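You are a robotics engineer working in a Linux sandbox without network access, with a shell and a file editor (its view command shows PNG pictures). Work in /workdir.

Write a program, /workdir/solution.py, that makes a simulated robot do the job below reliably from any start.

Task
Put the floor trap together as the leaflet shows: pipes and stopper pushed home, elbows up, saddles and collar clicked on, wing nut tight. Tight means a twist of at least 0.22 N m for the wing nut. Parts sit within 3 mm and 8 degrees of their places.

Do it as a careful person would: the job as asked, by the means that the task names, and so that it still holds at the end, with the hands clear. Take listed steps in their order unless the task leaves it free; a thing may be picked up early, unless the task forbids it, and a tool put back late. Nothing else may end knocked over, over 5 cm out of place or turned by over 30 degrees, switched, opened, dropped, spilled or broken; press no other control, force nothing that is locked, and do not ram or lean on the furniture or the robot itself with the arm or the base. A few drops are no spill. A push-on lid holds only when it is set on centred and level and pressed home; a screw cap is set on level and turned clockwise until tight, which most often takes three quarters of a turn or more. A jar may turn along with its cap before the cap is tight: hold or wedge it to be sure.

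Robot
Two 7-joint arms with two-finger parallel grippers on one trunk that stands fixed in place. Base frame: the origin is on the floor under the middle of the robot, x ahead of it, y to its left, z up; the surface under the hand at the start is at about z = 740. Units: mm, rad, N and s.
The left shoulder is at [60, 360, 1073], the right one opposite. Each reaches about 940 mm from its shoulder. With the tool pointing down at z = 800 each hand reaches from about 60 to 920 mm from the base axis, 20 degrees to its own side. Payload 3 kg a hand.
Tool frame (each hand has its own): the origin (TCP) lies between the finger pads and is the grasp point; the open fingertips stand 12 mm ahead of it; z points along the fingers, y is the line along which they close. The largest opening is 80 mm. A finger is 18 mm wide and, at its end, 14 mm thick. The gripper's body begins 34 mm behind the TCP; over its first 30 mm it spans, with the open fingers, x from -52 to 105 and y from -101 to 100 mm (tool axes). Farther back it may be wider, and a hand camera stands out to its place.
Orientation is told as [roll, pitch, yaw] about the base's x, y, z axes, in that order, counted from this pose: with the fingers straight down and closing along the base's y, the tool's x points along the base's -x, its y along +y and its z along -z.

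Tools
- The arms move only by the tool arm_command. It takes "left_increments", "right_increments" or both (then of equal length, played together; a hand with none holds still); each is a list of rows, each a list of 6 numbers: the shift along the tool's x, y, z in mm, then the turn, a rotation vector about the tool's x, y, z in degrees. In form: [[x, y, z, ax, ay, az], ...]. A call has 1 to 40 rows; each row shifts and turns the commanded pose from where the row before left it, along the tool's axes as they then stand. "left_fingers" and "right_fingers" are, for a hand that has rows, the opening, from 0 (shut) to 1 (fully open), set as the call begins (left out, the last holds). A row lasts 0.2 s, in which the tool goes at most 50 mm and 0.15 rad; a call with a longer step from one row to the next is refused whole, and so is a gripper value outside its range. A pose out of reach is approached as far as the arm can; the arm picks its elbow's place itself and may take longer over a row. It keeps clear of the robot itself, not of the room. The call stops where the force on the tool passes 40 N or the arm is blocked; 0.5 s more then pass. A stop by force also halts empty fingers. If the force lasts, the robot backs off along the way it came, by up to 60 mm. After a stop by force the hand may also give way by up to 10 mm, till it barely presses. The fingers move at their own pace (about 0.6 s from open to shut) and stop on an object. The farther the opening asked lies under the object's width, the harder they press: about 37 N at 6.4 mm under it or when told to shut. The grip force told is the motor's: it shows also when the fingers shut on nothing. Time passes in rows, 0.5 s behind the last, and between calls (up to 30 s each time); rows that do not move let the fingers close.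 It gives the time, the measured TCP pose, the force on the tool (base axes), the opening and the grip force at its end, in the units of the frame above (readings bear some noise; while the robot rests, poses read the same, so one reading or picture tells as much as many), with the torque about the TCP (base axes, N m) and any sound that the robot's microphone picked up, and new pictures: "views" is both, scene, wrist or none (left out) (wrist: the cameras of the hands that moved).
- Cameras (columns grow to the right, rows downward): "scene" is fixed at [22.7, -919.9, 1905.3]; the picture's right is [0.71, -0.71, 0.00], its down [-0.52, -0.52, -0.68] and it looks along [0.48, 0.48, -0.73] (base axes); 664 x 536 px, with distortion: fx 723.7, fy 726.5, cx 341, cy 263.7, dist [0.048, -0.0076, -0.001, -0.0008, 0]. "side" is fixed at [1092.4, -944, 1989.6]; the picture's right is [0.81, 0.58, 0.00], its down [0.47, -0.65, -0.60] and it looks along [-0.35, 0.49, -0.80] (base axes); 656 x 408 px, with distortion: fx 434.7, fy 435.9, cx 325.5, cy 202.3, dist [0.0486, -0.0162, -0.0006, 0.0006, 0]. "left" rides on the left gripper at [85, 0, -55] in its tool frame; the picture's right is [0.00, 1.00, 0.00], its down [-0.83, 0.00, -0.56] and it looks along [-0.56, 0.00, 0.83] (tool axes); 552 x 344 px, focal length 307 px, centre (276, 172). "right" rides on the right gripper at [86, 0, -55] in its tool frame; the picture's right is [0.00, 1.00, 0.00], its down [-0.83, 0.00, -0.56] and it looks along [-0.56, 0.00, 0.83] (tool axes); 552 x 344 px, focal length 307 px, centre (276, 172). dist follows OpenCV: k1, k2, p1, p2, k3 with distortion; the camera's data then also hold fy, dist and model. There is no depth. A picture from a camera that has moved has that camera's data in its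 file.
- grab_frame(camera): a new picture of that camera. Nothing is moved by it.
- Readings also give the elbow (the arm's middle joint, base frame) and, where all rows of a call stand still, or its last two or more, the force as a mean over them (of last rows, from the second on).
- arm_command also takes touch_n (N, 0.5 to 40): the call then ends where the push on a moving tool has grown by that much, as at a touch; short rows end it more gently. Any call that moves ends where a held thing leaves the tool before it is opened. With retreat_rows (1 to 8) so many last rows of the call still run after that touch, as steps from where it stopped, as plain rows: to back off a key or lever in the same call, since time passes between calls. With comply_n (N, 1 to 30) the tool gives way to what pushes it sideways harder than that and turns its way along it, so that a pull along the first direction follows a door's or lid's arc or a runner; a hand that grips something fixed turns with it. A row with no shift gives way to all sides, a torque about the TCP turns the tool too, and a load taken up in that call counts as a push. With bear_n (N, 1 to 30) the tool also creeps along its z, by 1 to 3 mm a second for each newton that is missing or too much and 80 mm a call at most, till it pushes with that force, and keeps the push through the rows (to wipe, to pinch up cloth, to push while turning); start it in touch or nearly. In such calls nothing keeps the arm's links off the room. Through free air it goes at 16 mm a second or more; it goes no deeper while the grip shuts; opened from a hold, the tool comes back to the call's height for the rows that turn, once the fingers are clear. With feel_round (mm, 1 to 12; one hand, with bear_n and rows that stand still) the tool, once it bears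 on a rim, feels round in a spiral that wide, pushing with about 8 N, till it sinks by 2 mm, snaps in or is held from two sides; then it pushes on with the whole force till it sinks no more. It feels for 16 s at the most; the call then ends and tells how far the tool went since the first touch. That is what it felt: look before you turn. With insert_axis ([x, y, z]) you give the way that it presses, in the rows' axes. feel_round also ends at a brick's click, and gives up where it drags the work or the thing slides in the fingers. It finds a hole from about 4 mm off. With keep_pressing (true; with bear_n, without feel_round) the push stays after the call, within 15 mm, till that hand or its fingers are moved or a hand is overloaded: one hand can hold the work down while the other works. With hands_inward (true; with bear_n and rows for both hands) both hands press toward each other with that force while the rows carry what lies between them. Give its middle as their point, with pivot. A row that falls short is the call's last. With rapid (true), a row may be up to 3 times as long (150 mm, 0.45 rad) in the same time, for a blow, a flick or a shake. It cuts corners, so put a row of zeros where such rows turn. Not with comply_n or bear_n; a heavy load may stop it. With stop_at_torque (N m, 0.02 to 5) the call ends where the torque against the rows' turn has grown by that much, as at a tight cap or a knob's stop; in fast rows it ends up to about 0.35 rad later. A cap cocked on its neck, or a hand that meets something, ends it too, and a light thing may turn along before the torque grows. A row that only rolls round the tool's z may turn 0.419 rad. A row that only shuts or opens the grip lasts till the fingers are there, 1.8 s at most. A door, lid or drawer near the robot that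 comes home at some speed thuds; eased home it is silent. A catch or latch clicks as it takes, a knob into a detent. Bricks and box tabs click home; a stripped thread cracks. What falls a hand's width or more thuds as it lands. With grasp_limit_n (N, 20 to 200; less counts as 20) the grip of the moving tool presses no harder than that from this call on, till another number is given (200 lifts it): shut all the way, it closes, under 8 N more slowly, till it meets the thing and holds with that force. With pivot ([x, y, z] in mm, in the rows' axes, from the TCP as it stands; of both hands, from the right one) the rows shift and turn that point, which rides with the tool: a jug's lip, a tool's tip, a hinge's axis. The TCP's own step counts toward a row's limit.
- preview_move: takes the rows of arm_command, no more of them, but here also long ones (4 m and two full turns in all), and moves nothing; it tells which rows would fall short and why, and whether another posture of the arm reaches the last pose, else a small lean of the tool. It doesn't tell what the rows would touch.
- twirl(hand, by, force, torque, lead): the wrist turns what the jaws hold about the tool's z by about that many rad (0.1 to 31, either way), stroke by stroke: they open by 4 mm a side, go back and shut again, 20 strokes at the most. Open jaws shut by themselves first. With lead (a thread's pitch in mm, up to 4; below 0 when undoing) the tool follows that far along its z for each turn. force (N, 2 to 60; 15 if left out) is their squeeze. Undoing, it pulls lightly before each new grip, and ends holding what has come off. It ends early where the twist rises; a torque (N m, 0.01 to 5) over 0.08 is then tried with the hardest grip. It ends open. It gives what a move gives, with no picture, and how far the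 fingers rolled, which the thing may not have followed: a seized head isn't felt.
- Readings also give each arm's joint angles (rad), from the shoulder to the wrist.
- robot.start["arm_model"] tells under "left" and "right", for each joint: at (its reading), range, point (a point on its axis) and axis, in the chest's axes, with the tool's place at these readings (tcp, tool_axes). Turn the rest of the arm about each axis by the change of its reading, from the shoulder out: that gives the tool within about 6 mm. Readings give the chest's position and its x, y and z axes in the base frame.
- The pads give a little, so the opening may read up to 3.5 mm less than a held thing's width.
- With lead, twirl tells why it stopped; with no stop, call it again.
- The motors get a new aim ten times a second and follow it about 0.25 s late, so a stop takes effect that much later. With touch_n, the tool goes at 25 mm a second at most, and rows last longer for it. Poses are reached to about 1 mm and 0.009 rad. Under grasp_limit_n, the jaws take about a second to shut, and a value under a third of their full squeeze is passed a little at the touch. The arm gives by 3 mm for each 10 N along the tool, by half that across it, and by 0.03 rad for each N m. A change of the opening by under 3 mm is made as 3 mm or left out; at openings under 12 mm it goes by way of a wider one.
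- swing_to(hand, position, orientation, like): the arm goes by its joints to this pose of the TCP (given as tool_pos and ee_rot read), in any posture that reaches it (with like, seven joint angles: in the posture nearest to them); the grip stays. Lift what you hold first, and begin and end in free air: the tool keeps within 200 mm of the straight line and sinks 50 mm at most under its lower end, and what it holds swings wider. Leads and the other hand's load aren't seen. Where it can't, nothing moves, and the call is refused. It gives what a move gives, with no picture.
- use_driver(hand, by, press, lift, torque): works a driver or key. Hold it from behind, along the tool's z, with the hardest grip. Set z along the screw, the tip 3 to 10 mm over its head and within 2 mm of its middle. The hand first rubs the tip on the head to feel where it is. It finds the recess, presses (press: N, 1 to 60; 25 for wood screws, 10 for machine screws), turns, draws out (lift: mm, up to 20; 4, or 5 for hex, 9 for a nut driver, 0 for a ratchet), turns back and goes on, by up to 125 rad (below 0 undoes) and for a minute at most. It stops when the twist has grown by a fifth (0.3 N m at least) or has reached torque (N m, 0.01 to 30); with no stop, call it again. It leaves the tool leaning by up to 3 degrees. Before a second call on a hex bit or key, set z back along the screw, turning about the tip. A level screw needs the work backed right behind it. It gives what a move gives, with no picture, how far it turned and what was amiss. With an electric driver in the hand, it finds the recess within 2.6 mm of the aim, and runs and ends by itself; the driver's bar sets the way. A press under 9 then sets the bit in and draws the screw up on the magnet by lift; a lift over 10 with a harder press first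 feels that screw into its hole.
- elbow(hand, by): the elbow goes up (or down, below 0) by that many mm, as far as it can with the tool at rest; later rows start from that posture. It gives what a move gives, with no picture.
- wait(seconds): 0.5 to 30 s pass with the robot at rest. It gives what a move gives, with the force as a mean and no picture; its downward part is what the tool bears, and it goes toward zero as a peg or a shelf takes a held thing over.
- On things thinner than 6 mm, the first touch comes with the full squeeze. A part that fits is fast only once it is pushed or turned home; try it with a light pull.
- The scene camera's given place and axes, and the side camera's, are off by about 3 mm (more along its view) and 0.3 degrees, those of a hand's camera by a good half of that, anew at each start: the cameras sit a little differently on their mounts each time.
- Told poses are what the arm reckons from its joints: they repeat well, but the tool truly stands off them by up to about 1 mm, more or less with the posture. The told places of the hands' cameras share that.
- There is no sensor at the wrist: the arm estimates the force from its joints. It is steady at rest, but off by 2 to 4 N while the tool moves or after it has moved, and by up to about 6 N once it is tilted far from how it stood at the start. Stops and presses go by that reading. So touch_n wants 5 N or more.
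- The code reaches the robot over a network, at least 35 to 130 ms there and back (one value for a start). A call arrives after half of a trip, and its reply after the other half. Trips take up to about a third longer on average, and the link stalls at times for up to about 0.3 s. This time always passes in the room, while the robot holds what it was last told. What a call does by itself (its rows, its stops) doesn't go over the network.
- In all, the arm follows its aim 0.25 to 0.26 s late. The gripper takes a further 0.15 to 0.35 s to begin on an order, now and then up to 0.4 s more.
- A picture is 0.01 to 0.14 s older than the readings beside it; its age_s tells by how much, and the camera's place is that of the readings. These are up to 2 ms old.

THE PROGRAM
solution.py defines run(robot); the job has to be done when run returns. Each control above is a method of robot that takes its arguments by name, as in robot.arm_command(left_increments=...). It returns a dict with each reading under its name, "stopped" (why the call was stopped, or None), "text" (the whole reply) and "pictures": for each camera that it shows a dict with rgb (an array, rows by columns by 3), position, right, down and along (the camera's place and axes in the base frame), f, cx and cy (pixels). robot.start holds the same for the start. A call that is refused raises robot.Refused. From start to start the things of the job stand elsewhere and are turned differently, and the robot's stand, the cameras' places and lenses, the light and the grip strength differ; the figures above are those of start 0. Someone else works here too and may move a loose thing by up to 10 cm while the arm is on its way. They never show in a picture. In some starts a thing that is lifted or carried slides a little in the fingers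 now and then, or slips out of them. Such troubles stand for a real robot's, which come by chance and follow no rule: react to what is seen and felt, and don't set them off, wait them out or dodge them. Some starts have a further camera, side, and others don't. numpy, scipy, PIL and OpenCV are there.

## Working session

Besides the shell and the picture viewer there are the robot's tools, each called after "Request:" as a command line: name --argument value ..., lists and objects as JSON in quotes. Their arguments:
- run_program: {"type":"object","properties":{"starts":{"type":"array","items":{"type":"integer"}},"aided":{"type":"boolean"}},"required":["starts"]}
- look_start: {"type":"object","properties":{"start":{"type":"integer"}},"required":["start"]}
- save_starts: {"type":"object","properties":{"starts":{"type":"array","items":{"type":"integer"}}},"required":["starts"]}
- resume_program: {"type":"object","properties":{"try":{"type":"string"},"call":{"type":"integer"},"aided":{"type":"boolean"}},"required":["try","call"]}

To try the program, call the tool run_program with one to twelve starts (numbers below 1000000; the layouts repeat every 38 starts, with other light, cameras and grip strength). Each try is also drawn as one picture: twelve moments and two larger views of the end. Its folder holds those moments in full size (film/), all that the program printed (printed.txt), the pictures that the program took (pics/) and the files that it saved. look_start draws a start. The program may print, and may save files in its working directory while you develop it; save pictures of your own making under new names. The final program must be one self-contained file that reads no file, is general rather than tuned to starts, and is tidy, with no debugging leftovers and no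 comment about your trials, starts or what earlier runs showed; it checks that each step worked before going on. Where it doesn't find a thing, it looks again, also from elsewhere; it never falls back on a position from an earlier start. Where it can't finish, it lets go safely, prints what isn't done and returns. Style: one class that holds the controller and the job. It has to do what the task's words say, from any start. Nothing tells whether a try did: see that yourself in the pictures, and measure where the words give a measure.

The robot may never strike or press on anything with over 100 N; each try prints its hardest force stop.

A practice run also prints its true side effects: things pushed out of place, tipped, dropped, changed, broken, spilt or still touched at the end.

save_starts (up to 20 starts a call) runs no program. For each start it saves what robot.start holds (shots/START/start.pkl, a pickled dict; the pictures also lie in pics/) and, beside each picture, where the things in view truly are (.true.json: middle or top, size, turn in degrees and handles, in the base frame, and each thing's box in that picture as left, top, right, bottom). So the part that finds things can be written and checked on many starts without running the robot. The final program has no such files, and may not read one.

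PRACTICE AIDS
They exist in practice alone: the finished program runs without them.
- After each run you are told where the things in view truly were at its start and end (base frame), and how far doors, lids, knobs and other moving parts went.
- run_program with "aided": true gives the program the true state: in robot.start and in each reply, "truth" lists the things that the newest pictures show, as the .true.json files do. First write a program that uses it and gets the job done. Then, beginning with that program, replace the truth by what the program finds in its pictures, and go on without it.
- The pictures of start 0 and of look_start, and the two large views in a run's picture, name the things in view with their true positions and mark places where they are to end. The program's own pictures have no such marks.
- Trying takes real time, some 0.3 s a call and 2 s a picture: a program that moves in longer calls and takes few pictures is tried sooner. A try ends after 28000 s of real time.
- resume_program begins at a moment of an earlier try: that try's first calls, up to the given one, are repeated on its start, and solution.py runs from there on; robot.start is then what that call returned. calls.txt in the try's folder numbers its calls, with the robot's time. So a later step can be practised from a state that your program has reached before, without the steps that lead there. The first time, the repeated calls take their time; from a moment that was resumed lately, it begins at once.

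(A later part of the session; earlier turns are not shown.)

```bash
cd /workdir && cat src/p7*.py | sed -n 1,420p
```

```text
# ---------------------------------------------------------------- the controller and the job

HOVER = 100.0  # how far over a grip the hand looks at the part
FOUND, SURE = 0.45, 0.66  # the scores at which a thing counts as seen, and as seen beyond doubt
PITCH, TWIST = 1.25, 0.5  # the nut's thread in mm, and the twist in N m that it has to withstand, with room to spare
SURVEY = [  # the x, y, z, yaw and pitch from which the left hand looks over the bench; the right mirrors it
    (540, 420, 1080, 0, 18), (720, 480, 1070, 0, 15), (720, 500, 1060, -90, 10), (690, 250, 1060, 75, 10),
    (720, 130, 1070, 0, 15), (540, 120, 1080, 0, 18)]


class Setback(Exception):
    """A move went wrong in a way that a new look and another try may mend."""


class Mishap(Setback):
    """A setback by which other things may have been moved: a part fell, or the hand met something."""


class Impasse(Exception):
    """The job cannot go on."""


class FloorTrap:
    """Finds the trap and its parts with the hands' cameras and puts them together in the leaflet's order."""

    def __init__(self, robot):
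        self.robot, self.readings = robot, dict(robot.start)
        self.arms = [Record(hand=hand, side=side, chain=arm_chain(robot.start, hand), bias=np.eye(4), camera=CAMERA,
                            wood=None, held=None, grip=None, width=0.0, opening=80.0, parked=False)
                     for hand, side in (("right", -1), ("left", 1))]
        self.chains = [arm.chain for arm in self.arms]
        for arm in self.arms:
            arm.aim = self.told(arm)
        self.trap, self.goals, self.last, self.doubtful = None, leaflet_steps(), None, []
        self.snapped = self.popped = False
        self.fixed, self.things = [box(420, 1100, -700, 700, 0, TABLE + 200)], []
        self.ground = relief(self.fixed)

    # ------------------------------------------------------------ readings and plain moves

    def reading(self, arm, name):
        return np.array(self.readings[f"{arm.hand}_{name}"])

    def told(self, arm):
        pose = shift(*self.reading(arm, "tool_pos"))
        pose[:3, :3] = Rotation.from_euler("xyz", self.reading(arm, "ee_rot")).as_matrix()
        return pose @ DOWN

    def tool(self, arm):
        """Where the fingers truly are."""
        return arm.bias @ self.told(arm)

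    def aimed(self, arm):
        """Where the fingers are told to be."""
        return arm.bias @ arm.aim

    def command(self, arm, name, **arguments):
        """Makes one call; tells whether it ran to its end."""
        self.readings.update(getattr(self.robot, name)(**arguments))
        arm.parked = False
        sounds = [line for line in self.readings["text"].split("\n") if line.startswith("heard")]
        self.snapped |= any("snap" in line or "click" in line for line in sounds)
        self.popped |= any("pop" in line for line in sounds)
        whole = not self.readings["stopped"] and "out of reach" not in self.readings["text"]
        if not whole:
            arm.aim = self.told(arm)
        left = "left the tool" in (self.readings["stopped"] or "")
        if arm.held and (left or self.reading(arm, "gripper_width") < max(2.0, 0.5 * arm.width)):
            thing, arm.held = arm.held, None
            thing.pose, thing.lost = self.tool(arm) @ inverse(arm.grip), True
            self.fingers(arm, arm.opening)
            raise Mishap(f"the {thing.name} slipped out of the fingers")
        return whole

    def move(self, arm, *poses, pace=40.0, spin=8.0, **options):
        """Leads the fingers straight from pose to pose, so many mm and degrees a row; tells whether they got there."""
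        rows = []
        for pose in poses:
            start = arm.aim
            whole = difference(start, inverse(arm.bias) @ pose)
            count = int(np.ceil(max(norm(whole[:3]) / pace, norm(whole[3:]) / spin, 1)))
            for share in np.arange(1, count + 1) / count:
                row = difference(arm.aim, start @ nudge(share * whole))
                rows.append([*row[:3].round(1).tolist(), *row[3:].round(2).tolist()])
                arm.aim = arm.aim @ nudge(rows[-1])
        return all(self.command(arm, "arm_command", **{f"{arm.hand}_increments": rows[k:k + 40]}, **options)
                   for k in range(0, len(rows), 40))

    def glide(self, arm, *poses, **options):
        """A move that nothing should be in the way of."""
        if not self.move(arm, *poses, **options):
            raise (Mishap if self.readings["stopped"] else Setback)(f"the {arm.hand} hand did not get through")

    def fingers(self, arm, opening):
        rows = {f"{arm.hand}_increments": [[0.0] * 6] * 4, f"{arm.hand}_fingers": float(opening) / 80}
        self.command(arm, "arm_command", **rows)

    def lift(self, arm, height):
        self.glide(arm, shift(z=height) @ self.aimed(arm), pace=20)

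    def descend(self, arm, pose):
        """Takes the hand sideways till it is over a pose, and then gently down to it."""
        self.glide(arm, shift(z=max(0, self.aimed(arm)[2, 3] - pose[2, 3])) @ pose, pose, pace=5, touch_n=12)

    def release(self, arm, opening):
        """Takes the strain off the part and lets go of it."""
        thing, arm.held = arm.held, None
        thing.pose = self.tool(arm) @ inverse(arm.grip)
        self.move(arm, self.tool(arm))
        self.fingers(arm, opening)

    def free(self, arm):
        """Raises an empty hand gently, with another opening of the fingers whenever they catch on something."""
        for opening in (80, arm.opening, 80):
            self.move(arm, shift(z=60) @ self.tool(arm), pace=5, touch_n=15)
            if not self.readings["stopped"]:
                return
            self.fingers(arm, opening)
        raise Impasse(f"the {arm.hand} hand is caught")

    def travel(self, arm, target):
        for other in self.arms:
            if other is not arm:
                self.park(other)
        self.cruise(arm, target)

    def cruise(self, arm, target):
        """Takes the hand up, over all that is known along a way that its joints can follow, and down to a pose."""
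        arm.aim = self.told(arm)
        start, count = self.tool(arm), 18
        posture = postures(arm.chain, [target])[0][0]
        joints = np.linspace(self.reading(arm, "joint angles"), posture, count)
        tools = forward(arm.chain, joints)[0]
        misses = np.linspace(difference(tools[0], start), difference(tools[-1], target), count)
        tools = tools @ np.array([nudge(miss) for miss in misses])
        points = hand_points(tools, np.full(count, self.reading(arm, "gripper_width")))[0]
        if arm.held:
            load = apply(inverse(arm.grip), arm.held.kind.points)
            points = np.concatenate([points, [apply(tool, load) for tool in tools]], 1)
        balls, radii = arm_balls(arm.chain, joints)
        room = np.min([headroom(self.ground, points, 4).min(1) - 8, points[..., 2].min(1) - TABLE - 60,
                       (balls[..., 2] - radii - self.ground[(-2, *cells_under(balls))]).min(1) - 10], 0)
        needed = np.pad(np.maximum(tools[:, 2, 3] - room, np.linspace(start[2, 3], target[2, 3], count)), 1, "edge")
        tools[:, 2, 3] = np.minimum(np.maximum.accumulate(needed)[2:], np.maximum.accumulate(needed[::-1])[:1:-1])
        self.glide(arm, *tools)
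        self.straighten(arm)
        self.glide(arm, target, pace=25)

    def straighten(self, arm):
        """Brings the elbow to where the planner takes it to be."""
        joints, reached = postures(arm.chain, [arm.aim])
        if reached[0] and np.abs(joints[0] - self.reading(arm, "joint angles")).max() > 0.2:
            angles = Rotation.from_matrix((arm.aim @ DOWN)[:3, :3]).as_euler("xyz")
            with suppress(self.robot.Refused):
                self.command(arm, "swing_to", hand=arm.hand, position=arm.aim[:3, 3].tolist(),
                             orientation=angles.tolist(), like=joints[0].tolist())

    def park(self, arm):
        if not arm.parked:
            self.cruise(arm, shift(380, 500 * arm.side, 1090) @ DOWN)
            arm.parked = True

    # ------------------------------------------------------------ looking

    def look(self, arm):
        self.command(arm, "grab_frame", camera=arm.hand)
        picture = self.readings["pictures"][arm.hand]
        view = make_view(picture, self.tool(arm), arm.camera, self.reading(arm, "gripper_width"))
        view.wood = arm.wood
        return view

    def looks(self, arm, tools):
        """Pictures from those of these poses that the hand gets to."""
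        views = []
        for tool, reached in zip(tools, postures(arm.chain, tools)[1]):
            with suppress(Setback):
                if reached:
                    self.travel(arm, tool)
                    views.append(self.look(arm))
        return views

    def overview(self, arm, offset=0.0):
        return self.looks(arm, [shift(x + offset, arm.side * (y + offset), z) @ turn(Z, arm.side * yaw + offset)
                                @ turn(Y, pitch) @ DOWN for x, y, z, yaw, pitch in SURVEY])

    def circle(self, arm, point, away, yaws):
        """Pictures of a point from several sides, each with the hand as upright as its reach allows."""
        outward = unit(np.cross(point - arm.chain.points[0], Z))
        tools = []
        for yaw in yaws:
            tries = [turn(outward, lean) @ turn(Z, arm.side * yaw) @ DOWN for lean in (0, 15, 30, 45)]
            tries = np.array([shift(*(point - apply(tool @ CAMERA, away * Z))) @ tool for tool in tries])
            costs = tool_costs(arm.chain, tries, self.ground + 25, np.full(len(tries), 80.0))
            tools += [tool for tool, cost in zip(tries, costs) if cost < 4][:1]
        return self.looks(arm, tools) if tools else []

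    def solids(self, *without):
        things = [thing for thing in self.things if not thing.lost and all(thing is not other for other in without)]
        return [solid for thing in things for solid in placed(thing.kind.solids, thing.pose)]

    def scenery(self, *without):
        """What may hide a part: the trap without its board, and the other things."""
        return placed(KINDS["trap"].solids[1:], self.trap) + self.solids(*without)

    def map_without(self, *things):
        self.ground = relief(self.fixed + self.solids(*things))
        return self.ground

    def find_trap(self):
        """Finds the trap and, by looking at it from all round, how each camera and each hand truly sits."""
        for arm in self.arms:
            self.park(arm)
        views = {arm.hand: [] for arm in self.arms}
        for offset in (0, 30, -30):
            for arm in self.arms:
                views[arm.hand] += self.overview(arm, offset)
                self.park(arm)
                arm.wood = wood_tones(views[arm.hand])
                for view in views[arm.hand]:
                    view.wood = arm.wood
            found = search(KINDS["trap"], sum(views.values(), []), [], [], {0: np.ones(CELLS, bool)})
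            if found and found[0].score > 0.22:
                break
        else:
            raise Setback("the trap is nowhere to be seen")
        rough = found[0].pose
        self.ground = relief([box(-200, 200, -600, 600, 0, 80, rough), box(-60, 60, -60, 60, 0, 170, rough),
                              box(200, 470, -330, 380, 0, 255, rough @ shift(90))])
        for arm in self.arms:
            views[arm.hand] += self.circle(arm, apply(rough, 50 * Z), 290, (70, 20, -35, -90, -135, -180))
            arm.camera, seen = calibrate(views[arm.hand], rough)
            self.park(arm)
            self.trap = shift(z=TABLE + BOARD - seen[2, 3]) @ seen if self.trap is None else self.trap
            arm.bias = self.trap @ inverse(seen)
            for view in views[arm.hand]:
                view.pose, view.fingers = arm.bias @ view.tool @ arm.camera, placed(view.fingers, arm.bias)
        self.fixed = placed(KINDS["trap"].solids, self.trap)
        for goal in self.goals:
            goal.seats, goal.way = self.trap @ goal.seats, self.trap[:3, :3] @ goal.way
        return sum(views.values(), [])

    def search(self, kind, views, count=1, fallen=False, near=None):
        """Where these views show things of a kind on the bench or the board, anywhere or near a point."""
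        on_board = inset(KINDS["trap"].solids[0], self.trap, SPOTS)
        allowed = inset(BENCH, self.trap, SPOTS) > 0
        allowed &= SPOTS[..., 0] < 1020 if near is None else norm(SPOTS - near) < 220
        floors = {0: allowed & (on_board < 25), BOARD: allowed & (on_board > -10)}
        return search(kind, views, self.scenery(), self.scenery(), floors, count, fallen)

    def search_trap(self, kind, views):
        """Where these views show a part that has fallen into its seat, or that lies on the trap in any other way."""
        tops = relief(self.scenery())[(4, *cells_under(SPOTS))] - TABLE
        near = norm(SPOTS - self.trap[:3, 3]) < 200
        floors = {floor: near & (tops > floor) for floor in range(12, 160, 12)}
        alike = self.solids(*(thing for thing in self.things if thing.kind.colour != kind.colour))
        seats = [shift(*-back * goal.way) @ goal.seats[0] for goal in self.goals if goal.kind is kind
                 for back in np.arange(-goal.drop, goal.depth + 1, 5)]
        return search(kind, views, self.scenery(), alike, floors, 1, True, seats)

    def take_stock(self):
        views = self.find_trap()
        self.things = [Record(name=name, kind=kind, pose=None, goal=None, lost=True, loose=bool(kind.pinches),
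                              judged=None, sought=0, shunned=0, stops=0)
                       for name, kind in KINDS.items() if name != "trap" for _ in range(kind.count)]
        for least, kind in product((SURE - 0.1, FOUND), KINDS.values()):
            while lost := [thing for thing in self.things if thing.kind is kind and thing.lost]:
                places = [found for found in self.search(kind, views, len(lost)) if found.score > least]
                for thing, found in zip(lost, places):
                    thing.pose, thing.lost = found.pose, False
                if not places:
                    break
        for thing in self.things:
            if not thing.lost and np.allclose(thing.pose[2], (shift(z=TABLE) @ thing.kind.rests[0])[2]):
                self.fixed += placed(thing.kind.holder, thing.pose @ inverse(thing.kind.rests[0]))
        if self.things[0].lost:
            self.fixed.append(box(290, 470, -330, 380, 0, 255, self.trap))

    def surround(self, point):
        """Close pictures of a point from all round."""
        arm = self.arms[int(point[1] > 0)]
        self.map_without()
        self.fingers(arm, 80)
        return self.circle(arm, point, 330, (60, -20, -100, -170))

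    def seek(self, thing):
        """Looks for a lost part: closely where it was, and then where a look over the whole bench suggests."""
        kind, guess, fallen, fits = thing.kind, thing.pose, thing.pose is not None, [Record(score=0)]
        for offset in (30, -30, 0):
            if guess is not None:
                point = middle_of(kind, guess) * (1, 1, 0) + (TABLE + 15) * Z
                if views := self.surround(point):
                    fits.append(refine(kind, guess, views, self.scenery(), True))
                    fits += self.search(kind, views, 1, True, point)
            found = max(fits, key=lambda fit: fit.score)
            if found.score > SURE or not offset:
                break
            self.map_without()
            views = [view for arm in self.arms for view in self.overview(arm, offset)]
            guess = next((place.pose for place in self.search(kind, views, 1, fallen)), None)
        thing.sought += 1
        if found.score > FOUND:
            twins = found.pose @ kind.twins
            thing.pose, thing.lost, thing.sought = twins[off_rest(kind, twins).argmin()], False, 0

    def review(self):
        """Looks over the whole bench, and counts each loose part that no longer lies as it did as lost."""
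        self.map_without()
        views = [view for arm in self.arms for view in self.overview(arm)]
        for thing in self.loose(self.trap[:3, 3]):
            found = settle(thing.kind, thing.pose, views, self.scenery(thing), 2)
            thing.lost = found.score < SURE - 0.1 or norm(found.moved[:3]) > 4

    # ------------------------------------------------------------ handling

    def take(self, thing, leg):
        """Looks at a part from over its grip, twice on the way down, and takes it, unless that needs a new plan."""
        arm, grips, planned = self.arms[leg.arm], grips_of(thing.kind), thing.pose
        grip, others = grips.tool[leg.grip], self.scenery(thing)
        self.map_without()
        tool, opening = swerved(thing.pose @ grip, grips.opening[leg.grip], leg.swerve)
        self.fingers(arm, opening)
        self.travel(arm, shift(z=HOVER) @ tool)
        for height in (40, 0):
            view = self.look(arm)
            found = settle(thing.kind, thing.pose, [view], others, 2.5)
            if height and (turned := refine(thing.kind, thing.pose, [view], others)).score > found.score + 0.1:
                found = turned
            if found.score < FOUND:
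                thing.lost = True
                raise Setback(f"the {thing.name} is not where it was")
            thing.pose = least_turned(found.pose @ thing.kind.twins, planned)
            change = difference(planned @ grip, thing.pose @ grip)
            if norm(change[:3]) > 8 or norm(change[3:]) > 10:
                return False
            self.descend(arm, shift(z=height) @ swerved(thing.pose @ grip, grips.opening[leg.grip], leg.swerve)[0])
        self.fingers(arm, 0)
        width = self.reading(arm, "gripper_width")
        if not -4.5 < width - grips.width[leg.grip] < 2.5:
            self.fingers(arm, opening)
            raise Setback(f"the fingers missed the {thing.name}")
        arm.held, arm.grip, arm.width, arm.opening = thing, grip, width, grips.opening[leg.grip]
        self.map_without(thing)
        return True

    def withdraw(self, arm, goal):
        """Lifts the held part, out of its seat if it is partly in. Tells whether it came or withstood the pull."""
        start, depth = self.aimed(arm), inserted(goal, arm.held)
        if depth and not self.move(arm, shift(*-depth * goal.way) @ start, pace=2, touch_n=20):
            self.move(arm, start)
            self.snapped = remaining(goal, arm.held.pose)[0] < 1.6
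            return False
        self.lift(arm, 25)
        return True

    def see_held(self, arm, view):
        """Finds out how the part has slid in the fingers and, if enough of it shows, how it has turned."""
        solids, tool = arm.held.kind.solids, self.tool(arm)
        pose = tool @ inverse(arm.grip)
        free = np.repeat([True, visible_edges(view, placed(solids, pose), []).weights.sum() > 70], 3)
        near, far = (fit(solids, pose, tool @ shift(z=PAD), free * leeway, [view])
                     for leeway in ([1.5, 0.6, 1.5, 0.5, 0, 1], [6, 0.6, 6, 1.5, 9, 4]))
        margin = 1.03 if abs(far.moved[4]) > 2 else 1.25
        found = far if far.quality * far.seen > margin * near.quality * near.seen + 4 else near
        if found.quality > 0.3:
            arm.grip = inverse(found.pose) @ tool

    def see_seat(self, arm, view, seat):
        """The shift of the trap around a seat, as this view shows it."""
        solids = placed(KINDS["trap"].solids, self.trap) + self.solids(*(thing for thing in self.things if thing.loose))
        near = [solid for solid in solids if distance([solid], seat[None, :3, 3])[0] < 90]
        held = placed(arm.held.kind.solids, self.tool(arm) @ inverse(arm.grip))
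        found = fit(near, np.eye(4), seat, [0.8, 0.8, 0.5, 0, 0, 0], [view], held + solids)
        return found.pose if found.quality > 0.3 and found.seen > 60 else np.eye(4)

    def set_down(self, arm, pose):
        """Lowers the held part till it touches and lets go; if it may come to rest otherwise, it counts as lost."""
        thing = arm.held
        self.travel(arm, shift(z=40) @ pose @ arm.grip)
        self.see_held(arm, self.look(arm))
        end = pose @ arm.grip
        if self.move(arm, shift(z=40) @ end, shift(z=8) @ end, pace=5, touch_n=12):
            self.move(arm, shift(z=-3) @ end, pace=1, touch_n=5)
        thing.lost = self.ahead(arm, -Z, end) > 4 or off_rest(thing.kind, pose) > 5
        self.release(arm, arm.opening)
        thing.pose = pose
        self.lift(arm, 60)

    def haul(self, arm, leg):
        """Sets the held collar over a part that no hand gets at, and draws the part nearer."""
        self.travel(arm, shift(z=60) @ leg.end @ arm.grip)
        self.see_held(arm, self.look(arm))
        self.descend(arm, leg.end @ arm.grip)
        self.move(arm, shift(*leg.tow.haul) @ self.aimed(arm), pace=4, touch_n=12)
        leg.tow.load.pose = shift(*leg.tow.haul) @ leg.tow.load.pose
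        self.lift(arm, 70)
        self.map_without(arm.held)
        leg.tow.load.lost = True

    def line_up(self, arm, goal, seat):
        """Brings a part before its seat, and returns the seat as it shows from there."""
        back, seen = shift(*-goal.way * (goal.depth + 8)), seat
        self.travel(arm, shift(z=60) @ back @ seat @ arm.grip)
        for _ in range(2):
            view = self.look(arm)
            self.see_held(arm, view)
            seen = self.see_seat(arm, view, seen) @ seat
            self.descend(arm, back @ seen @ arm.grip)
        return seen

    def ahead(self, arm, way, end):
        """How far the fingers still have to go, along a way, to a pose."""
        return (end[:3, 3] - self.tool(arm)[:3, 3]) @ way

    def enter(self, arm, goal, end):
        """Slides a part nearly home, feeling round where it meets the rim; backs off if it doesn't go in."""
        self.move(arm, shift(*-goal.way * 2.5 * bool(goal.force)) @ end, pace=2, touch_n=10)
        if self.ahead(arm, goal.way, end) > 4.5 and not self.snapped:
            self.command(arm, "arm_command", **{f"{arm.hand}_increments": [[0.0] * 6] * 3}, bear_n=8, feel_round=4,
```

```bash
cd /workdir && cat src/p7*.py | sed -n 420,730p
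```

```text
            self.command(arm, "arm_command", **{f"{arm.hand}_increments": [[0.0] * 6] * 3}, bear_n=8, feel_round=4,
                         insert_axis=(goal.way @ self.told(arm)[:3, :3]).tolist())
            arm.aim = self.told(arm)
        ahead = self.ahead(arm, goal.way, end)
        if self.snapped or ahead < min(goal.depth / 2, 7):
            return True
        self.move(arm, shift(*-goal.way * (goal.depth + 8 - ahead)) @ self.tool(arm), pace=4)
        return False

    def push(self, arm, way, end, most):
        """Pushes harder and harder till something snaps, the force is reached or the fingers slide past the end."""
        idle = min(self.reading(arm, "wrist_force") @ way, 2)
        for _ in range(30 if most else 0):
            if self.snapped or idle - self.reading(arm, "wrist_force") @ way >= most or self.ahead(arm, way, end) < -4:
                break
            if not self.move(arm, shift(*1.2 * way) @ self.aimed(arm)):
                break

    def twist(self, arm):
        """The torque about the vertical after a short rest."""
        self.command(arm, "wait", seconds=0.5)
        return self.reading(arm, "wrist_torque")[2]

    def screw(self, arm):
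        """Turns the nut down, in half turns with a new grip for each; tells whether it got tight."""
        thing, grip, arm.opening = arm.held, arm.grip, 58
        lowest = self.trap[2, 3] + 168.5
        height = max(lowest, self.tool(arm)[2, 3] + 0.5)
        sense, idle = np.sign(arm.chain.axes[6] @ arm.chain.tool[:3, 2]), [self.twist(arm)]

        def roll(degrees, rise=0.0, **options):
            nut, shares = self.aimed(arm) @ inverse(grip), np.linspace(0, 1, 2 + int(abs(degrees) / 20))[1:]
            poses = [shift(*nut[:3, 3] + share * rise * Z) @ turn(Z, -share * degrees) @ shift(*-nut[:3, 3]) @ nut
                     for share in shares]
            return self.move(arm, *(pose @ grip for pose in poses), spin=20, **options)

        for _ in range(30):
            stroke = max(0, 90 + sense * np.degrees(arm.chain.limits[6].mean() - self.reading(arm, "joint angles")[6]))
            sink = min(PITCH * stroke / 360, height - lowest)
            if stroke > 10 and not roll(stroke, -sink, stop_at_torque=0.35):
                for _ in range(24):
                    roll(4)
                    if all(self.twist(arm) - np.median(idle) > TWIST for _ in range(4)):
                        return True
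            arm.held, height = None, height - sink
            self.fingers(arm, arm.opening)
            idle.append(self.reading(arm, "wrist_torque")[2])
            roll(-180, height - self.aimed(arm)[2, 3])
            self.fingers(arm, 0)
            arm.held = thing
        return False

    def press(self, thing, goal):
        """Presses a part home with the fingertips; returns the arm that is over it afterwards, if one gets there."""
        plan = pressing(self.chains, goal, thing.pose, self.map_without())
        if not np.isfinite(plan.cost):
            return None
        arm, start = self.arms[plan.arm], shift(*-10 * goal.way) @ plan.tool
        end = shift(*remaining(goal, thing.pose)[0] * goal.way) @ plan.tool
        self.fingers(arm, goal.spread)
        self.travel(arm, shift(z=40) @ start)
        self.descend(arm, start)
        self.move(arm, end, pace=2, touch_n=7)
        self.push(arm, goal.way, shift(*6 * goal.way) @ end, 34 if goal.snaps else max(goal.force, 12) + 6)
        self.move(arm, start, pace=5)
        self.lift(arm, 70)
        return arm

    def shortfall(self, arm, thing, goal):
        """Looks how far a part that was let go is from home. One that is not on its way in counts as loose again."""
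        kind, others = thing.kind, self.scenery(thing)
        for closely in (False, True):
            views = self.surround(thing.pose[:3, 3]) if closely else [self.look(arm)]
            found = fit(kind.solids, thing.pose, thing.pose, [2 + 3 * closely] * 6, views, others)
            short, beside = remaining(goal, found.pose)
            if found.quality > 0.33 and beside < 3.5 and short < 0.7 * goal.depth + 2:
                thing.pose = found.pose if short > 1.5 else thing.pose
                return short
        thing.loose = thing.lost = True
        raise Setback(f"the {thing.name} is not in its place")

    def fit_in(self, arm, goal, seat):
        """Brings the held part to its seat and pushes it in."""
        self.snapped = False
        for _ in range(3):
            end = self.line_up(arm, goal, seat) @ arm.grip
            if self.enter(arm, goal, end):
                self.push(arm, goal.way, end, goal.force)
                return
        raise Setback(f"the {goal.name} does not go in")

    def secure(self, arm, goal):
        """Lets go of a part that is held in its seat, and makes sure that it is fast; tells whether it is."""
        thing, tight = arm.held, goal.threaded and self.screw(arm)
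        self.release(arm, arm.opening)
        home = shift(z=-goal.drop) @ least_turned((goal.seats[:, None] @ goal.kind.twins).reshape(-1, 4, 4), thing.pose)
        thing.pose[:3, 3], thing.goal, thing.loose = home[:3, 3], goal, False
        self.lift(arm, 70)
        for pressed in (False, True):
            if tight or goal.snaps and self.snapped:
                thing.pose = home
                return True
            if self.shortfall(arm, thing, goal) < (2.8 if pressed else 1.6) and not (goal.snaps or goal.threaded):
                return True
            if not (pressed or goal.threaded):
                arm = self.press(thing, goal) or arm
        if goal.refits == 3:
            return False
        thing.loose, goal.refits = True, goal.refits + 1
        raise Setback(f"the {goal.name} is not fast")

    def mend(self):
        """After something has popped off: looks at all that had snapped in, and presses home again what has moved."""
        self.popped = False
        for thing in [thing for thing in self.things if thing.goal and thing.goal.snaps and not thing.loose]:
            views, others = self.surround(thing.pose[:3, 3]), self.scenery(thing)
            starts = [shift(*-back * thing.goal.way) @ thing.pose for back in (0, 6, 12, 18)]
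            found = max((fit(thing.kind.solids, pose, pose, [2.5] * 6, views, others) for pose in starts),
                        key=lambda found: found.quality)
            if found.quality > 0.33 and remaining(thing.goal, found.pose)[0] > 1.6:
                home, thing.pose, self.snapped = thing.pose, found.pose, False
                self.press(thing, thing.goal)
                thing.pose = home
                if not self.snapped:
                    self.doubtful.append(thing.name)

    # ------------------------------------------------------------ the job

    def loose(self, point, name=None):
        """The parts that lie about, of one kind or of any, the nearest to a point first."""
        things = [thing for thing in self.things if thing.loose and not thing.lost and name in (None, thing.name)]
        return sorted(things, key=lambda thing: norm(middle_of(thing.kind, thing.pose)[:2] - point[:2]))

    def takes(self, thing, *without):
        return taking_costs(self.chains, thing.kind, thing.pose, self.map_without(thing, *without)) + thing.shunned

    def aside(self, thing, *without):
        """The leg to a stop where a part is in no one's way and can still be taken when the rest is built."""
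        takes = self.takes(thing, *without)
        later = relief(self.fixed + self.solids(thing) + stretches(self.goals))
        stops = [stop for stop in free_stops(thing.kind, self.trap, later)
                 if norm(stop[:2, 3] - thing.pose[:2, 3]) > 80 and norm(stop[:2, 3] - self.trap[:2, 3]) > 240]
        if not stops or not np.isfinite(takes).any():
            return Record(cost=np.inf)
        goal = next(goal for goal in self.goals if goal.kind is thing.kind)
        gives = seating_costs(self.chains, goal, self.ground).min(1)
        return detour(self.chains, thing, takes, gives, np.array(stops), later)

    def route(self, thing, ends, costs, *without):
        """The next leg of a part's way to one of these ends: the last, if that is easy, or else one to a stop."""
        takes = self.takes(thing, *without)
        leg = best_leg(thing, takes, costs, ends, True)
        if leg.cost > 7 and np.isfinite(takes).any():
            stops, choice = free_stops(thing.kind, self.trap, self.ground), 24
            if thing.name == "baffle":
                stops, choice = np.vstack([stops, ledges(self.trap, self.ground)]), 150
            leg = min(leg, detour(self.chains, thing, takes, costs.min(1), stops, self.ground, choice), key=cost_of)
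        return leg

    def homeward(self, thing, goal, *without):
        costs = seating_costs(self.chains, goal, self.map_without(thing, *without))
        return self.route(thing, goal.seats, costs, *without)

    def in_the_way(self):
        """A part that a pipe would run into, or that would be hard to take once the trap is built, if there is one."""
        built = self.fixed + self.solids(*self.loose(self.trap[:3, 3]))
        for thing in self.loose(self.trap[:3, 3]):
            gap = gap_to(stretches(self.goals), thing)
            if thing.kind is not self.goals[0].kind and thing.judged is not thing.pose and gap < 150:
                last = max(k for k, goal in enumerate(self.goals) if goal.kind is thing.kind)
                before = [s for goal in self.goals[:last] for s in placed(goal.kind.solids, goal.seats[0])]
                now, then = (taking_costs(self.chains, thing.kind, thing.pose, relief(built + more)).min()
                             for more in ([], before))
                if gap < 8 or then > max(min(now, 18) + 2, 5):
                    return thing
                thing.judged = thing.pose
        return None

    def fetching(self, thing, *without):
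        """The collar's next leg on its way to draw a part nearer."""
        for collar in self.loose(self.trap[:3, 3], "collar"):
            tow = hauling(self.chains, collar.kind, thing, self.map_without(collar, thing, *without))
            if np.isfinite(tow.cost):
                leg = self.route(collar, tow.ends, tow.costs)
                leg.tow = tow
                return leg
        return Record(cost=np.inf)

    def cleared(self, thing, planner):
        """A part's leg by this planner or, if a neighbour is much in its way, the leg that moves the neighbour."""
        leg = planner(thing)
        if leg.cost > 25:
            for other in self.loose(middle_of(thing.kind, thing.pose))[1:4]:
                eased = planner(thing, other).cost < min(leg.cost - 15, 99)
                if eased and np.isfinite((away := self.aside(other)).cost):
                    return away
        return leg

    def unblock(self, thing, planner):
        """The next leg for a part that may be hard to get at; it may have to be righted or fetched first."""
        leg = self.cleared(thing, planner)
        if leg.cost > 40 and off_rest(thing.kind, thing.pose) > 20:
            leg = min(leg, righting(self.chains, thing, self.takes(thing), self.trap, self.ground), key=cost_of)
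        if leg.cost > 40:
            leg = min(leg, self.cleared(thing, self.fetching), key=cost_of)
        return leg

    def choose(self, goal):
        """The next leg towards a goal."""
        while thing := self.in_the_way():
            if np.isfinite((leg := self.unblock(thing, self.aside)).cost):
                return leg
            thing.judged = thing.pose
        legs, things = [], sorted(self.loose(goal.seats[0, :3, 3], goal.name), key=lambda thing: thing is not self.last)
        for thing in [thing for thing in things if gap_to(stretches([goal]), thing) < 8] or things:
            legs.append(self.homeward(thing, goal))
            if legs[-1].cost < 25:
                return legs[-1]
        for thing in [leg.thing for leg in sorted(legs, key=cost_of)]:
            if np.isfinite((leg := self.unblock(thing, lambda part, *more: self.homeward(part, goal, *more))).cost):
                return leg
        raise Impasse(f"no grip leads the {goal.name} to its place")

    def advance(self, goal):
        """Carries out one leg towards a goal; tells whether the goal is reached."""
        for thing in self.things:
            needed = thing.kind is goal.kind and not self.loose(goal.seats[0, :3, 3], goal.name)
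            if thing.loose and thing.lost and thing.sought <= needed:
                self.seek(thing)
        if not self.loose(goal.seats[0, :3, 3], goal.name):
            raise Impasse(f"no {goal.name} is to be seen")
        leg = self.choose(goal)
        arm, thing, self.last = self.arms[leg.arm], leg.thing, leg.thing
        try:
            if not self.take(thing, leg):
                return False
            came = self.withdraw(arm, goal)
            if came and (leg.tow or not leg.last):
                if leg.last:
                    self.haul(arm, leg)
                self.set_down(arm, thing.pose if leg.last else leg.end)
                thing.judged, thing.stops = leg.end if leg.tow else None, thing.stops + 1
                return False
            if came:
                self.fit_in(arm, goal, leg.end)
            if not self.secure(arm, goal):
                self.doubtful.append(goal.name)
            return True
        except Setback:
            if not thing.lost:
                thing.shunned = thing.shunned + 4 * similar_grips(thing.kind, leg.grip)
                thing.lost = thing.loose and arm.held is None
            raise

    def recover(self):
        """Sets down what is held, where it was taken or else where it is, and raises the hands."""
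        for arm in self.arms:
            with suppress(Setback):
                if arm.held:
                    self.set_down(arm, arm.held.pose)
            with suppress(Setback):
                if arm.held:
                    self.move(arm, shift(z=TABLE - self.tool(arm)[2, 3]) @ self.tool(arm), pace=5, touch_n=8)
                    arm.held.lost = True
                    self.release(arm, arm.opening)
            if self.tool(arm)[2, 3] < TABLE + 200:
                self.free(arm)

    def achieve(self, goal):
        for _ in range(16):
            try:
                if self.popped:
                    self.mend()
                if self.advance(goal):
                    return
            except Setback as setback:
                print(f"Trying again: {setback}.")
                self.recover()
                if isinstance(setback, Mishap):
                    self.review()
        raise Impasse(f"the {goal.name} could not be fitted")

    def assemble(self):
        try:
            self.take_stock()
            while self.goals:
                self.achieve(self.goals[0])
                self.goals.pop(0)
            if self.popped:
                self.mend()
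        except (Setback, Impasse) as reason:
            print(f"Stopping: {reason}.")
        for arm in self.arms:
            with suppress(Setback):
                self.park(arm)
        undone = [f"{name} (not surely fast)" for name in self.doubtful] + [goal.name for goal in self.goals]
        print("Not done: " + ", ".join(undone) if undone else "The floor trap is put together.")


def run(robot):
    FloorTrap(robot).assemble()
```

```bash
cd /workdir && cat src/p5*.py; cat src/dev_log.py; cat t50.py
```

```text
# ---------------------------------------------------------------- finding things by their colours

CELL, LAYER, CORNER, CELLS = 4.0, 6.0, np.array([380.0, -780.0]), (190, 390)  # the grid over the table
SPOTS = lattice(*(a + CELL * np.arange(n) for a, n in zip(CORNER, CELLS)), [TABLE]).reshape(*CELLS, 3)
STENCIL = 83  # up to this height a thing's shape is matched against the colours
ANY = (-9, 9)
COLOURS = {  # against the table's wood: the ranges of greyness, redness, brightness and gloom
    "pale": ((0.19, 0.55), (-1, 0.0), (-0.9, 9), ANY),
    "grey": ((0.15, 0.55), (-1, 0.0), (-9, 0.45), ANY),
    "black": ((-9, 0.55), (-1, 0.05), (-9, 0.3), (0.25, 9)),
    "blue": ((0.47, 9), (-1, 0.0), ANY, ANY),
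    "red": (ANY, (0.25, 9), ANY, ANY),
    "brass": ((-9, -0.2), (-1, 0.3), ANY, ANY),
    "brown": ((-0.04, 0.17), (0.022, 0.2), (-9, 0.2), ANY),
}


def tones(rgb):
    red, green, blue = np.moveaxis(np.log(rgb), -1, 0)
    brightness = (red + green + blue) / 3
    return np.stack([blue - red, red - green, brightness, blue - red - brightness / 5], -1)


def wood_tones(views):
    """The tones of the table, which fills most of these views."""
    grid = lattice(np.arange(500, 950, 8.0), np.arange(-600, 600, 8.0), [TABLE])
    pixels = [(view, *project(view, grid)) for view in views]
    found = np.vstack([tones(sample(view.rgb, at[inside][None])[0]) for view, at, _, inside in pixels if inside.any()])
    return np.median(found[found[:, 0] < np.percentile(found[:, 0], 55)], 0)


def likeness(view, colour):
    """For each pixel, from 0 to 1, how much it looks like the colour."""
    if colour not in view.likeness:
        low, high = np.transpose(COLOURS[colour])
        tone = tones(view.rgb) - view.wood
        inside = np.minimum(tone - low, high - tone) / [0.1, 0.05, 0.4, 0.1]
        view.likeness[colour] = np.clip(0.5 + inside.min(-1), 0, 1).astype(np.float32)
    return view.likeness[colour]


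def uncovered(view, solids):
    """A picture that is 0 where the fingers or these solids show, and 1 elsewhere."""
    mask = np.ones(view.rgb.shape[:2], np.float32)
    for solid in (*view.fingers, *solids):
        pixels, depth, inside = project(view, outline([solid], view.pose[:3, 3], 8)[0])
        if inside.any():
            hull = cv2.convexHull(pixels[depth > 20].round().astype(np.int32))
            cv2.fillConvexPoly(mask, hull, 0)
    return cv2.erode(mask, np.ones((3, 3)))


def colour_volume(views, colour, known, layers):
    """For the cells of each layer over the table: how well the views that see them agree on the colour there."""
    sums = np.zeros((layers, *CELLS, 2), np.float32)
    for view in views:
        free = uncovered(view, known)
        image = np.dstack([likeness(view, colour) * free, free])
        lens = np.array([[view.f, 0, view.centre[0]], [0, view.f, view.centre[1]], [0, 0, 1]]) @ inverse(view.pose)[:3]
        for k in range(layers):
            plane = lens @ [[0, CELL, CORNER[0]], [CELL, 0, CORNER[1]], [0, 0, TABLE + (k + 0.5) * LAYER], [0, 0, 1]]
            depth = plane[2, 0] * np.arange(CELLS[1]) + plane[2, 1] * np.arange(CELLS[0])[:, None] + plane[2, 2]
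            layer = cv2.warpPerspective(image, plane, CELLS[::-1], flags=cv2.INTER_LINEAR | cv2.WARP_INVERSE_MAP)
            nearness = np.where(depth > 20, (300 / np.maximum(depth, 200)) ** 2, 0)
            sums[k] += layer * nearness.astype(np.float32)[..., None]
    return (sums[..., 0] / (sums[..., 1] + 0.25)) ** 2


def stencil(solids, count=140):
    """Points inside a resting model, its pipes filled, and points just around it."""
    solids = [tube(0, s.outer, s.low, s.high, s.at) if s.corners is None and s.inner < 30 else s for s in solids]
    edges = outline(solids, 1000 * Z, 10)[0]
    low, high = edges.min(0) - [14, 14, 0], np.minimum(edges.max(0) + [14, 14, 0], [999, 999, STENCIL])
    points = np.random.default_rng(0).uniform(np.maximum(low, [-999, -999, 0]), high, (20000, 3))
    gaps = distance(solids, points)
    return points[gaps < 0.5][:count], points[(gaps > 5) & (gaps < 13)][:count]


def guesses(kind, resting, yaws, volume, floor, allowed, count):
    """The poses, on a floor this high over the table, at which the kind's shape best fills its colour's volume."""
    inside, around = stencil(placed(kind.solids, resting))
    points = np.vstack([inside, around])
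    weights = np.r_[np.full(len(inside), 1 / len(inside)), np.full(len(around), -0.7 / len(around))].astype(np.float32)
    rows, columns = np.nonzero(allowed)
    a, b, c, d = rows.min(), rows.max() + 1, columns.min(), columns.max() + 1
    padded, scores = np.pad(volume, ((0, 0), (70, 70), (70, 70))), []
    for yaw in yaws:
        cells = (apply(shift(z=floor) @ turn(Z, yaw), points) / [CELL, CELL, LAYER] + [70.5, 70.5, 0]).astype(int)
        scores.append(sum(w * padded[k, a + i:b + i, c + j:d + j] for w, (i, j, k) in zip(weights, cells)))
    scores, found = np.array(scores) * allowed[a:b, c:d], []
    for _ in range(count):
        k, i, j = np.unravel_index(scores.argmax(), scores.shape)
        if scores[k, i, j] > 0.01:
            found.append((scores[k, i, j], shift(*SPOTS[a + i, c + j] + floor * Z) @ turn(Z, yaws[k]) @ resting))
        scores[np.arange(k - 2, k + 3) % len(yaws), max(i - 4, 0):i + 5, max(j - 4, 0):j + 5] = 0
    return found


def contrast(solids, colour, views, others):
    """How much more of the colour the views show just inside the model's outline than just outside it."""
    gains = [np.zeros(1)]
    for view in views:
        edges = visible_edges(view, solids, others)
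        if (rim := edges.rim).any():
            steps = edges.normals[rim, None] * edges.slack[rim, None, None] * np.array([-2.6, 2.6])[:, None]
            gains.append(sample(likeness(view, colour), edges.pixels[rim, None] + steps) @ [1, -1])
    return np.concatenate(gains).mean()


def best_views(views, point, others, count):
    """The views that show a point nearest and unhidden."""
    def rank(view):
        eye, (pixel, depth, inside) = view.pose[:3, 3], project(view, point)
        hidden = first_hit([*view.fingers, *others], eye, (point - eye)[None])[0] < 0.9
        return depth * (1 + (np.abs(pixel - view.centre) / view.centre).max() ** 4) + 1e3 * hidden + 1e4 * (not inside)

    return sorted(views, key=rank)[:count]


def settle(kind, pose, views, others, leeway, rounds=3, tilting=False):
    """Fits a thing that rests on a level surface, or one that may also tilt and rise, and rates the fit."""
    middle = middle_of(kind, pose)
    spin = 140 * leeway / max(50.0, norm(np.ptp(kind.points, axis=0)))
    turning = tilting or len(kind.yaws) > 1
    leeway = [leeway, leeway, 0.5 * leeway * tilting, spin * tilting, spin * tilting, spin * turning]
    ends = [middle] if kind.pinches else [middle + side * kind.points[:, 1].max() * pose[:3, 1] for side in (-0.9, 0.9)]
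    ends = np.minimum(ends, (np.inf, np.inf, TABLE + 50))
    views = [view for end in ends for view in best_views(views, end, others, 4)]
    found = fit(kind.solids, pose, shift(*middle), leeway, views, others, rounds)
    found.score = found.quality + 0.5 * contrast(placed(kind.solids, found.pose), kind.colour, views, others)
    return found


def refine(kind, pose, views, others, tilting=False):
    """The best of the fits that start from a pose, with the thing turned about and, if it is large, moved sideways."""
    middle, leeway = shift(*middle_of(kind, pose)), 3 if kind.pinches else 6
    yaws = kind.yaws[kind.yaws % (45 if kind.pinches else 180) == 0]
    tries = [middle @ turn(Z, yaw) @ inverse(middle) @ pose for yaw in yaws]
    if tilting:
        tries += [pose @ turn(axis, by) for axis in (X, Y, Z) for by in (20, -20, 45, -45, 90, -90, 180)]
    if not kind.pinches:
        tries = [pose @ shift(y=y) for pose in tries for y in range(-120, 121, 24)]
    best = max((settle(kind, pose, views, others, leeway, 2, tilting) for pose in tries), key=lambda found: found.score)
    return settle(kind, best.pose, views, others, 1.5, 3, tilting)


def overlap(kind, pose, solids):
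    """The share of a model's outline that lies within these solids."""
    return np.mean(distance(solids, apply(pose, kind.points)) < -1.5)


def search(kind, views, known, masked, floors, count=1, fallen=False, hints=()):
    """The best rated places, apart from each other, where things of a kind rest or, if fallen, lie anyhow.
    The floors tell, for each height over the table, the cells at which a thing may stand at that height.
    Colour that shows on the masked solids is passed over; the hints are poses to try in any case."""
    volume = colour_volume(views, kind.colour, masked, int((max(floors) + STENCIL) / LAYER) + 1)
    lies, yaws, each = (tumbles(kind), range(0, 360, 15), 2) if fallen else (kind.rests, kind.yaws, 3 + 4 * count)
    tries = [guess for resting in lies for floor, allowed in floors.items() if allowed.any()
             for guess in guesses(kind, resting, yaws, volume, floor, allowed, each)]
    tries = [pose for _, pose in sorted(tries, key=lambda guess: -guess[0])[:6 + 6 * count + 48 * fallen]] + list(hints)
    leeway, fits = 4 if kind.pinches else 15, []
    for _ in range(2):
        fits += [settle(kind, pose, views, known, leeway, 2, fallen) for pose in tries]
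        fits.sort(key=lambda found: -found.score)
        tries = [found.pose for found in fits[:1 + 2 * count + 9 * fallen]]
    places, taken = [], list(known)
    for found in fits:
        apart = all(norm(middle_of(kind, found.pose) - middle_of(kind, other.pose)) > 36 for other in places)
        if len(places) < count and apart and overlap(kind, found.pose, taken) < 0.03:
            places.append(refine(kind, found.pose, views, known, fallen))
            taken += placed(kind.solids, places[-1].pose)
    for view in views:
        view.likeness.clear()
    return places


# ================= DEV =================
import pickle,time,os,io,traceback
_log=open('log.txt','w');_print=print
def print(*a,**k):_print(*a,file=_log,flush=True)
np.set_printoptions(precision=1,suppress=True,linewidth=200)
class _P(pickle.Pickler):
    def persistent_id(self,o):
        return next((n for n,k in KINDS.items() if k is o),None) if isinstance(o,Record) else None
class _U(pickle.Unpickler):
    def persistent_load(self,n):return KINDS[n]
class _Robot:
    def __init__(s,r):s.r=r;s.start=r.start;s.Refused=r.Refused;s.n=0;s.pics=0;s.tag=''
    def __getattr__(s,name):
        def call(**k):
            try:out=getattr(s.r,name)(**k)
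            except s.r.Refused as e:
                print('   #%d %s REFUSED %s'%(s.n,name,str(e)[:200]));raise
            finally:s.n+=1
            if name=="grab_frame":
                s.pics+=1
                if "heard" in out["text"]:print("   #%d grab %s"%(s.n,out["text"][:300]))
                if s.pics==1:print("   grab keys",list(out))
                return out
            x=' | '.join(l for l in out['text'].split('\n') if 'out of reach' in l or not l.startswith(('clock','left','right_','right j','chest','pictures','stops so','stopped','hardest press')))
            h=k.get('hand') or ('left' if 'left_increments' in k else 'right' if 'right_increments' in k else s.h);s.h=h
            if 'out of reach' in x:print('    joints',out[h+'_joint angles'],out[h+'_ee_rot'],out[h+'_elbow'])
            if out['stopped'] or x or s.tag:
                print('   #%d %s %s %s F%s T%.2f w%.1f %s %s'%(s.n,s.tag or name,h[0],np.array(out[h+'_tool_pos']),np.array(out[h+'_wrist_force']).round().astype(int),out[h+'_wrist_torque'][2],out[h+'_gripper_width'],(out['stopped'] or '').replace('stopped in ','').replace('the force on the tool ','F ').replace(' hand)',')').replace('; the commanded pose is now the measured one','')[:110],x[:200]))
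            return out
        return call
def _draw(v,models,name,others=()):
    im=cv2.resize(np.clip(v.rgb-12,0,255).astype(np.uint8)[...,::-1],None,fx=1.5,fy=1.5,interpolation=cv2.INTER_CUBIC)
    for m,col in zip(models,((0,255,0),(255,0,255),(0,255,255))):
        for p in visible_edges(v,m,others).pixels: cv2.circle(im,tuple(((p+.5)*24-8).astype(int)),10,col,-1,cv2.LINE_AA,4)
    cv2.imwrite(name+'.jpg',im[::-1,::-1],[cv2.IMWRITE_JPEG_QUALITY,85])
_fit=fit;_fits=[]
def fit(*a,**k):
    r=_fit(*a,**k);_fits.append(r);del _fits[:-4];return r
class Dev(FloorTrap):
    def say(s,*a):print('#%d t%.0f'%(s.robot.n,s.readings['clock']),*a,flush=True)
    def look(s,arm):
        s.view=super().look(arm);return s.view
    def take_stock(s):
        if RESUME:
            d=_U(open('/workdir/runs/%s/state_%d.pkl'%RESUME,'rb')).load();r=s.readings;vars(s).update(d);s.readings={**s.readings,**r};s.chains=[a.chain for a in s.arms];s.robot.n=RESUME[1];G=leaflet_steps()[-len(s.goals):]
            for g in G:g.seats,g.way=s.trap@g.seats,s.trap[:3,:3]@g.way
            s.goals=G;s.popped=bool(POP)
            for g in leaflet_steps()[:-len(G)]:
                g.seats,g.way=s.trap@g.seats,s.trap[:3,:3]@g.way;min((t for t in s.things if t.kind is g.kind and not t.loose),key=lambda t:norm(t.pose[:3,3]-g.seats[0,:3,3])).goal=g
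            for t in s.things:t.goal=getattr(t,'goal',None)
            for a in s.arms:a.opening=getattr(a,"opening",80.0)
            for t in s.things:t.sought=0;t.stops=getattr(t,"stops",0);t.shunned=getattr(t,"shunned",0)
            return
        super().take_stock()
        s.say('trap',s.trap[:3,3],'%.2f'%heading(s.trap[:3,0]),'cpu %.0f'%time.process_time())
        for a in s.arms:print('  ',a.hand,'mount',difference(CAMERA,a.camera).round(2).tolist(),'bias',a.bias[:3,3]+(a.bias[:3,:3]-np.eye(3))@s.trap[:3,3])
        print('  ',' '.join('%s%s'%(t.name[:3],'LOST' if t.lost else middle_of(t.kind,t.pose).round().astype(int)) for t in s.things))
    def search(s,kind,views,count=1,fallen=False,near=None):
        R=super().search(kind,views,count,fallen,near);n=next(n for n,k in KINDS.items() if k is kind)
        if len(views)<14 or min([r.score for r in R]+[len(R)==count])<0.55:
            s.say('search',n,len(views),' '.join('%.2f%s%s'%(r.score,middle_of(kind,r.pose).round().astype(int),r.pose[2,:3].round(1)) for r in R))
            _P(open('views_%d.pkl'%s.robot.n,'wb')).dump(([Record(**{**vars(v),'rgb':(v.rgb-12).round().clip(0,255).astype(np.uint8),'slopes':None,'likeness':{}}) for v in views],s.things,s.trap))
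        return R
    def descend(s,arm,pose):
        j,r=postures(arm.chain,[inverse(arm.bias)@pose])
        if j[0,3]<0.8:print('    descend plan',j[0].round(3).tolist(),r,'now',s.reading(arm,'joint angles').tolist(),'wrist dist %.1f'%norm(apply(inverse(arm.bias)@pose,-207*Z)-arm.chain.points[0]))
        return super().descend(arm,pose)
    def recover(s):
        if STOP=='recover':raise SystemError
        super().recover()
    def mend(s):
        s.say('MEND');super().mend()
    def review(s):
        super().review();s.say('review lost:',[t.name for t in s.things if t.lost])
    def seek(s,t):
        super().seek(t);s.say('seek',t.name,'LOST' if t.lost else '%s tilt %.0f'%(middle_of(t.kind,t.pose).round(),off_rest(t.kind,t.pose)))
    def advance(s,goal):
        _P(open('state_%d.pkl'%s.robot.n,'wb')).dump({k:({a:b for a,b in v.items() if a!='pictures'} if k=='readings' else v) for k,v in vars(s).items() if k not in('robot','view','ground')})
        if STOP and goal.name==STOP:raise SystemError
        return super().advance(goal)
    def take(s,thing,leg):
        G=grips_of(thing.kind);g=G.tool[leg.grip];p=thing.pose;s.n0=s.robot.n
        s.say('TAKE',thing.name,'rl'[leg.arm],middle_of(thing.kind,p).round(),'cost %.1f w%.0f lean %.0f>%.0f sw %s'%(leg.cost,G.width[leg.grip],leaning(p@g),leaning(leg.end@g),leg.swerve),'home' if leg.last else leg.end[:3,3].round())
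        try:return super().take(thing,leg)
        finally:
            print('   seen',difference(shift(*p[:3,3]),thing.pose@inverse(p)@shift(*p[:3,3]))[[0,1,5]],'q%.2f'%_fits[-1].quality,'w',s.reading(s.arms[leg.arm],'gripper_width'))
            if hasattr(s,'view'):_draw(s.view,[placed(thing.kind.solids,thing.pose)],'d%04d_take_%s'%(s.robot.n,thing.name))
    def see_held(s,arm,view):
        g=arm.grip;super().see_held(arm,view);t=s.tool(arm)
        print('   held',difference(inverse(g)@g,inverse(arm.grip@shift(z=PAD))@g@shift(z=PAD)),'q',' '.join('%.2f/%d'%(f.quality,f.seen) for f in _fits[-2:]))
        _draw(view,[placed(arm.held.kind.solids,t@inverse(arm.grip))],'d%04d_held_%s'%(s.robot.n,arm.held.name))
    def see_seat(s,arm,view,seat):
        r=super().see_seat(arm,view,seat);print('   seat',r[:3,3],'q%.2f/%d'%(_fits[-1].quality,_fits[-1].seen))
        held=placed(arm.held.kind.solids,s.tool(arm)@inverse(arm.grip));rest=placed(placed(KINDS['trap'].solids,s.trap)+s.solids(*(t for t in s.things if t.loose)),r)
        _draw(view,[held,rest],'d%04d_held_%s'%(s.robot.n,arm.held.name),held+rest);return r
    def tagged(s,tag,f,*a):
        old,s.robot.tag=s.robot.tag,tag
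        try:return f(*a)
        finally:s.robot.tag=old
    def enter(s,arm,goal,end):
        r=s.tagged('enter',super().enter,arm,goal,end);print('   ahead %.1f'%s.ahead(arm,goal.way,end),r);return r
    def push(s,arm,way,end,most):
        n=s.robot.n;super().push(arm,way,end,most);print('   push',s.snapped,'calls',s.robot.n-n,'F',s.reading(arm,'wrist_force'),'ahead %.1f'%s.ahead(arm,way,end))
    def screw(s,*a):
        r=s.tagged('screw',super().screw,*a);print('   tight',r);return r
    def press(s,thing,goal):
        p=pressing(s.chains,goal,thing.pose,s.map_without());s.say('PRESS',thing.name,'rl'[p.arm],'cost %.1f lean %.0f'%(p.cost,leaning(p.tool)));return super().press(thing,goal)
    def shortfall(s,arm,thing,goal):
        home=thing.pose.copy()
        try:r=super().shortfall(arm,thing,goal);print('   short %.1f'%r);return r
        finally:
            f=_fits[-1];print('   verify',f.moved,'q%.2f/%d'%(f.quality,f.seen));_draw(s.view,[placed(thing.kind.solids,home),placed(thing.kind.solids,f.pose)],'d%04d_done_%s'%(s.robot.n,thing.name))
    def line_up(s,arm,goal,seat):
        todo=[d for d in DROP if d[0]==goal.name]
        if todo:
            DROP.remove(todo[0]);_,lean,roll,h=todo[0];s.say('DROP',todo[0]);t=s.aimed(arm);p=t[:3,3]+h*Z
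            to=shift(*p)@turn(t[:3,1],lean)@turn(t[:3,0],roll)@shift(*-t[:3,3])@t
            s.glide(arm,shift(z=h)@t);s.move(arm,to);th=arm.held;th.pose=s.tool(arm)@inverse(arm.grip);arm.held=None;th.lost=True;s.fingers(arm,80);raise Setback('dev drop')
        return super().line_up(arm,goal,seat)
def run(robot):
    d=Dev(_Robot(robot))
    try:d.assemble()
    except SystemError:pass
    except Exception:print(traceback.format_exc());raise
    d.say('end pics',d.robot.pics,'cpu %.0f'%time.process_time())
from t39 import *
from lab import _U
def load_views(f):
    V,things,trap=_U(open('/workdir/runs/'+f,'rb')).load()
    for v in V:
        v.rgb=v.rgb.astype(np.float32)+12;v.slopes=[cv2.Sobel(v.rgb,-1,dx,1-dx,scale=.125) for dx in (1,0)]
    return V,things,trap
if __name__=='__main__':
    m=mock(sys.argv[1]);V,m.things,m.trap=load_views(sys.argv[2])
    for n in sys.argv[3:]:
        t0=time.time();R=m.search_trap(KINDS[n],V)
        print(n,' '.join('%.2f q%.2f/%d %s %s'%(r.score,r.quality,r.seen,(middle_of(KINDS[n],r.pose)).round(1),r.pose[2,:3].round(2)) for r in R),'t%.0f'%(time.time()-t0),flush=True)
```

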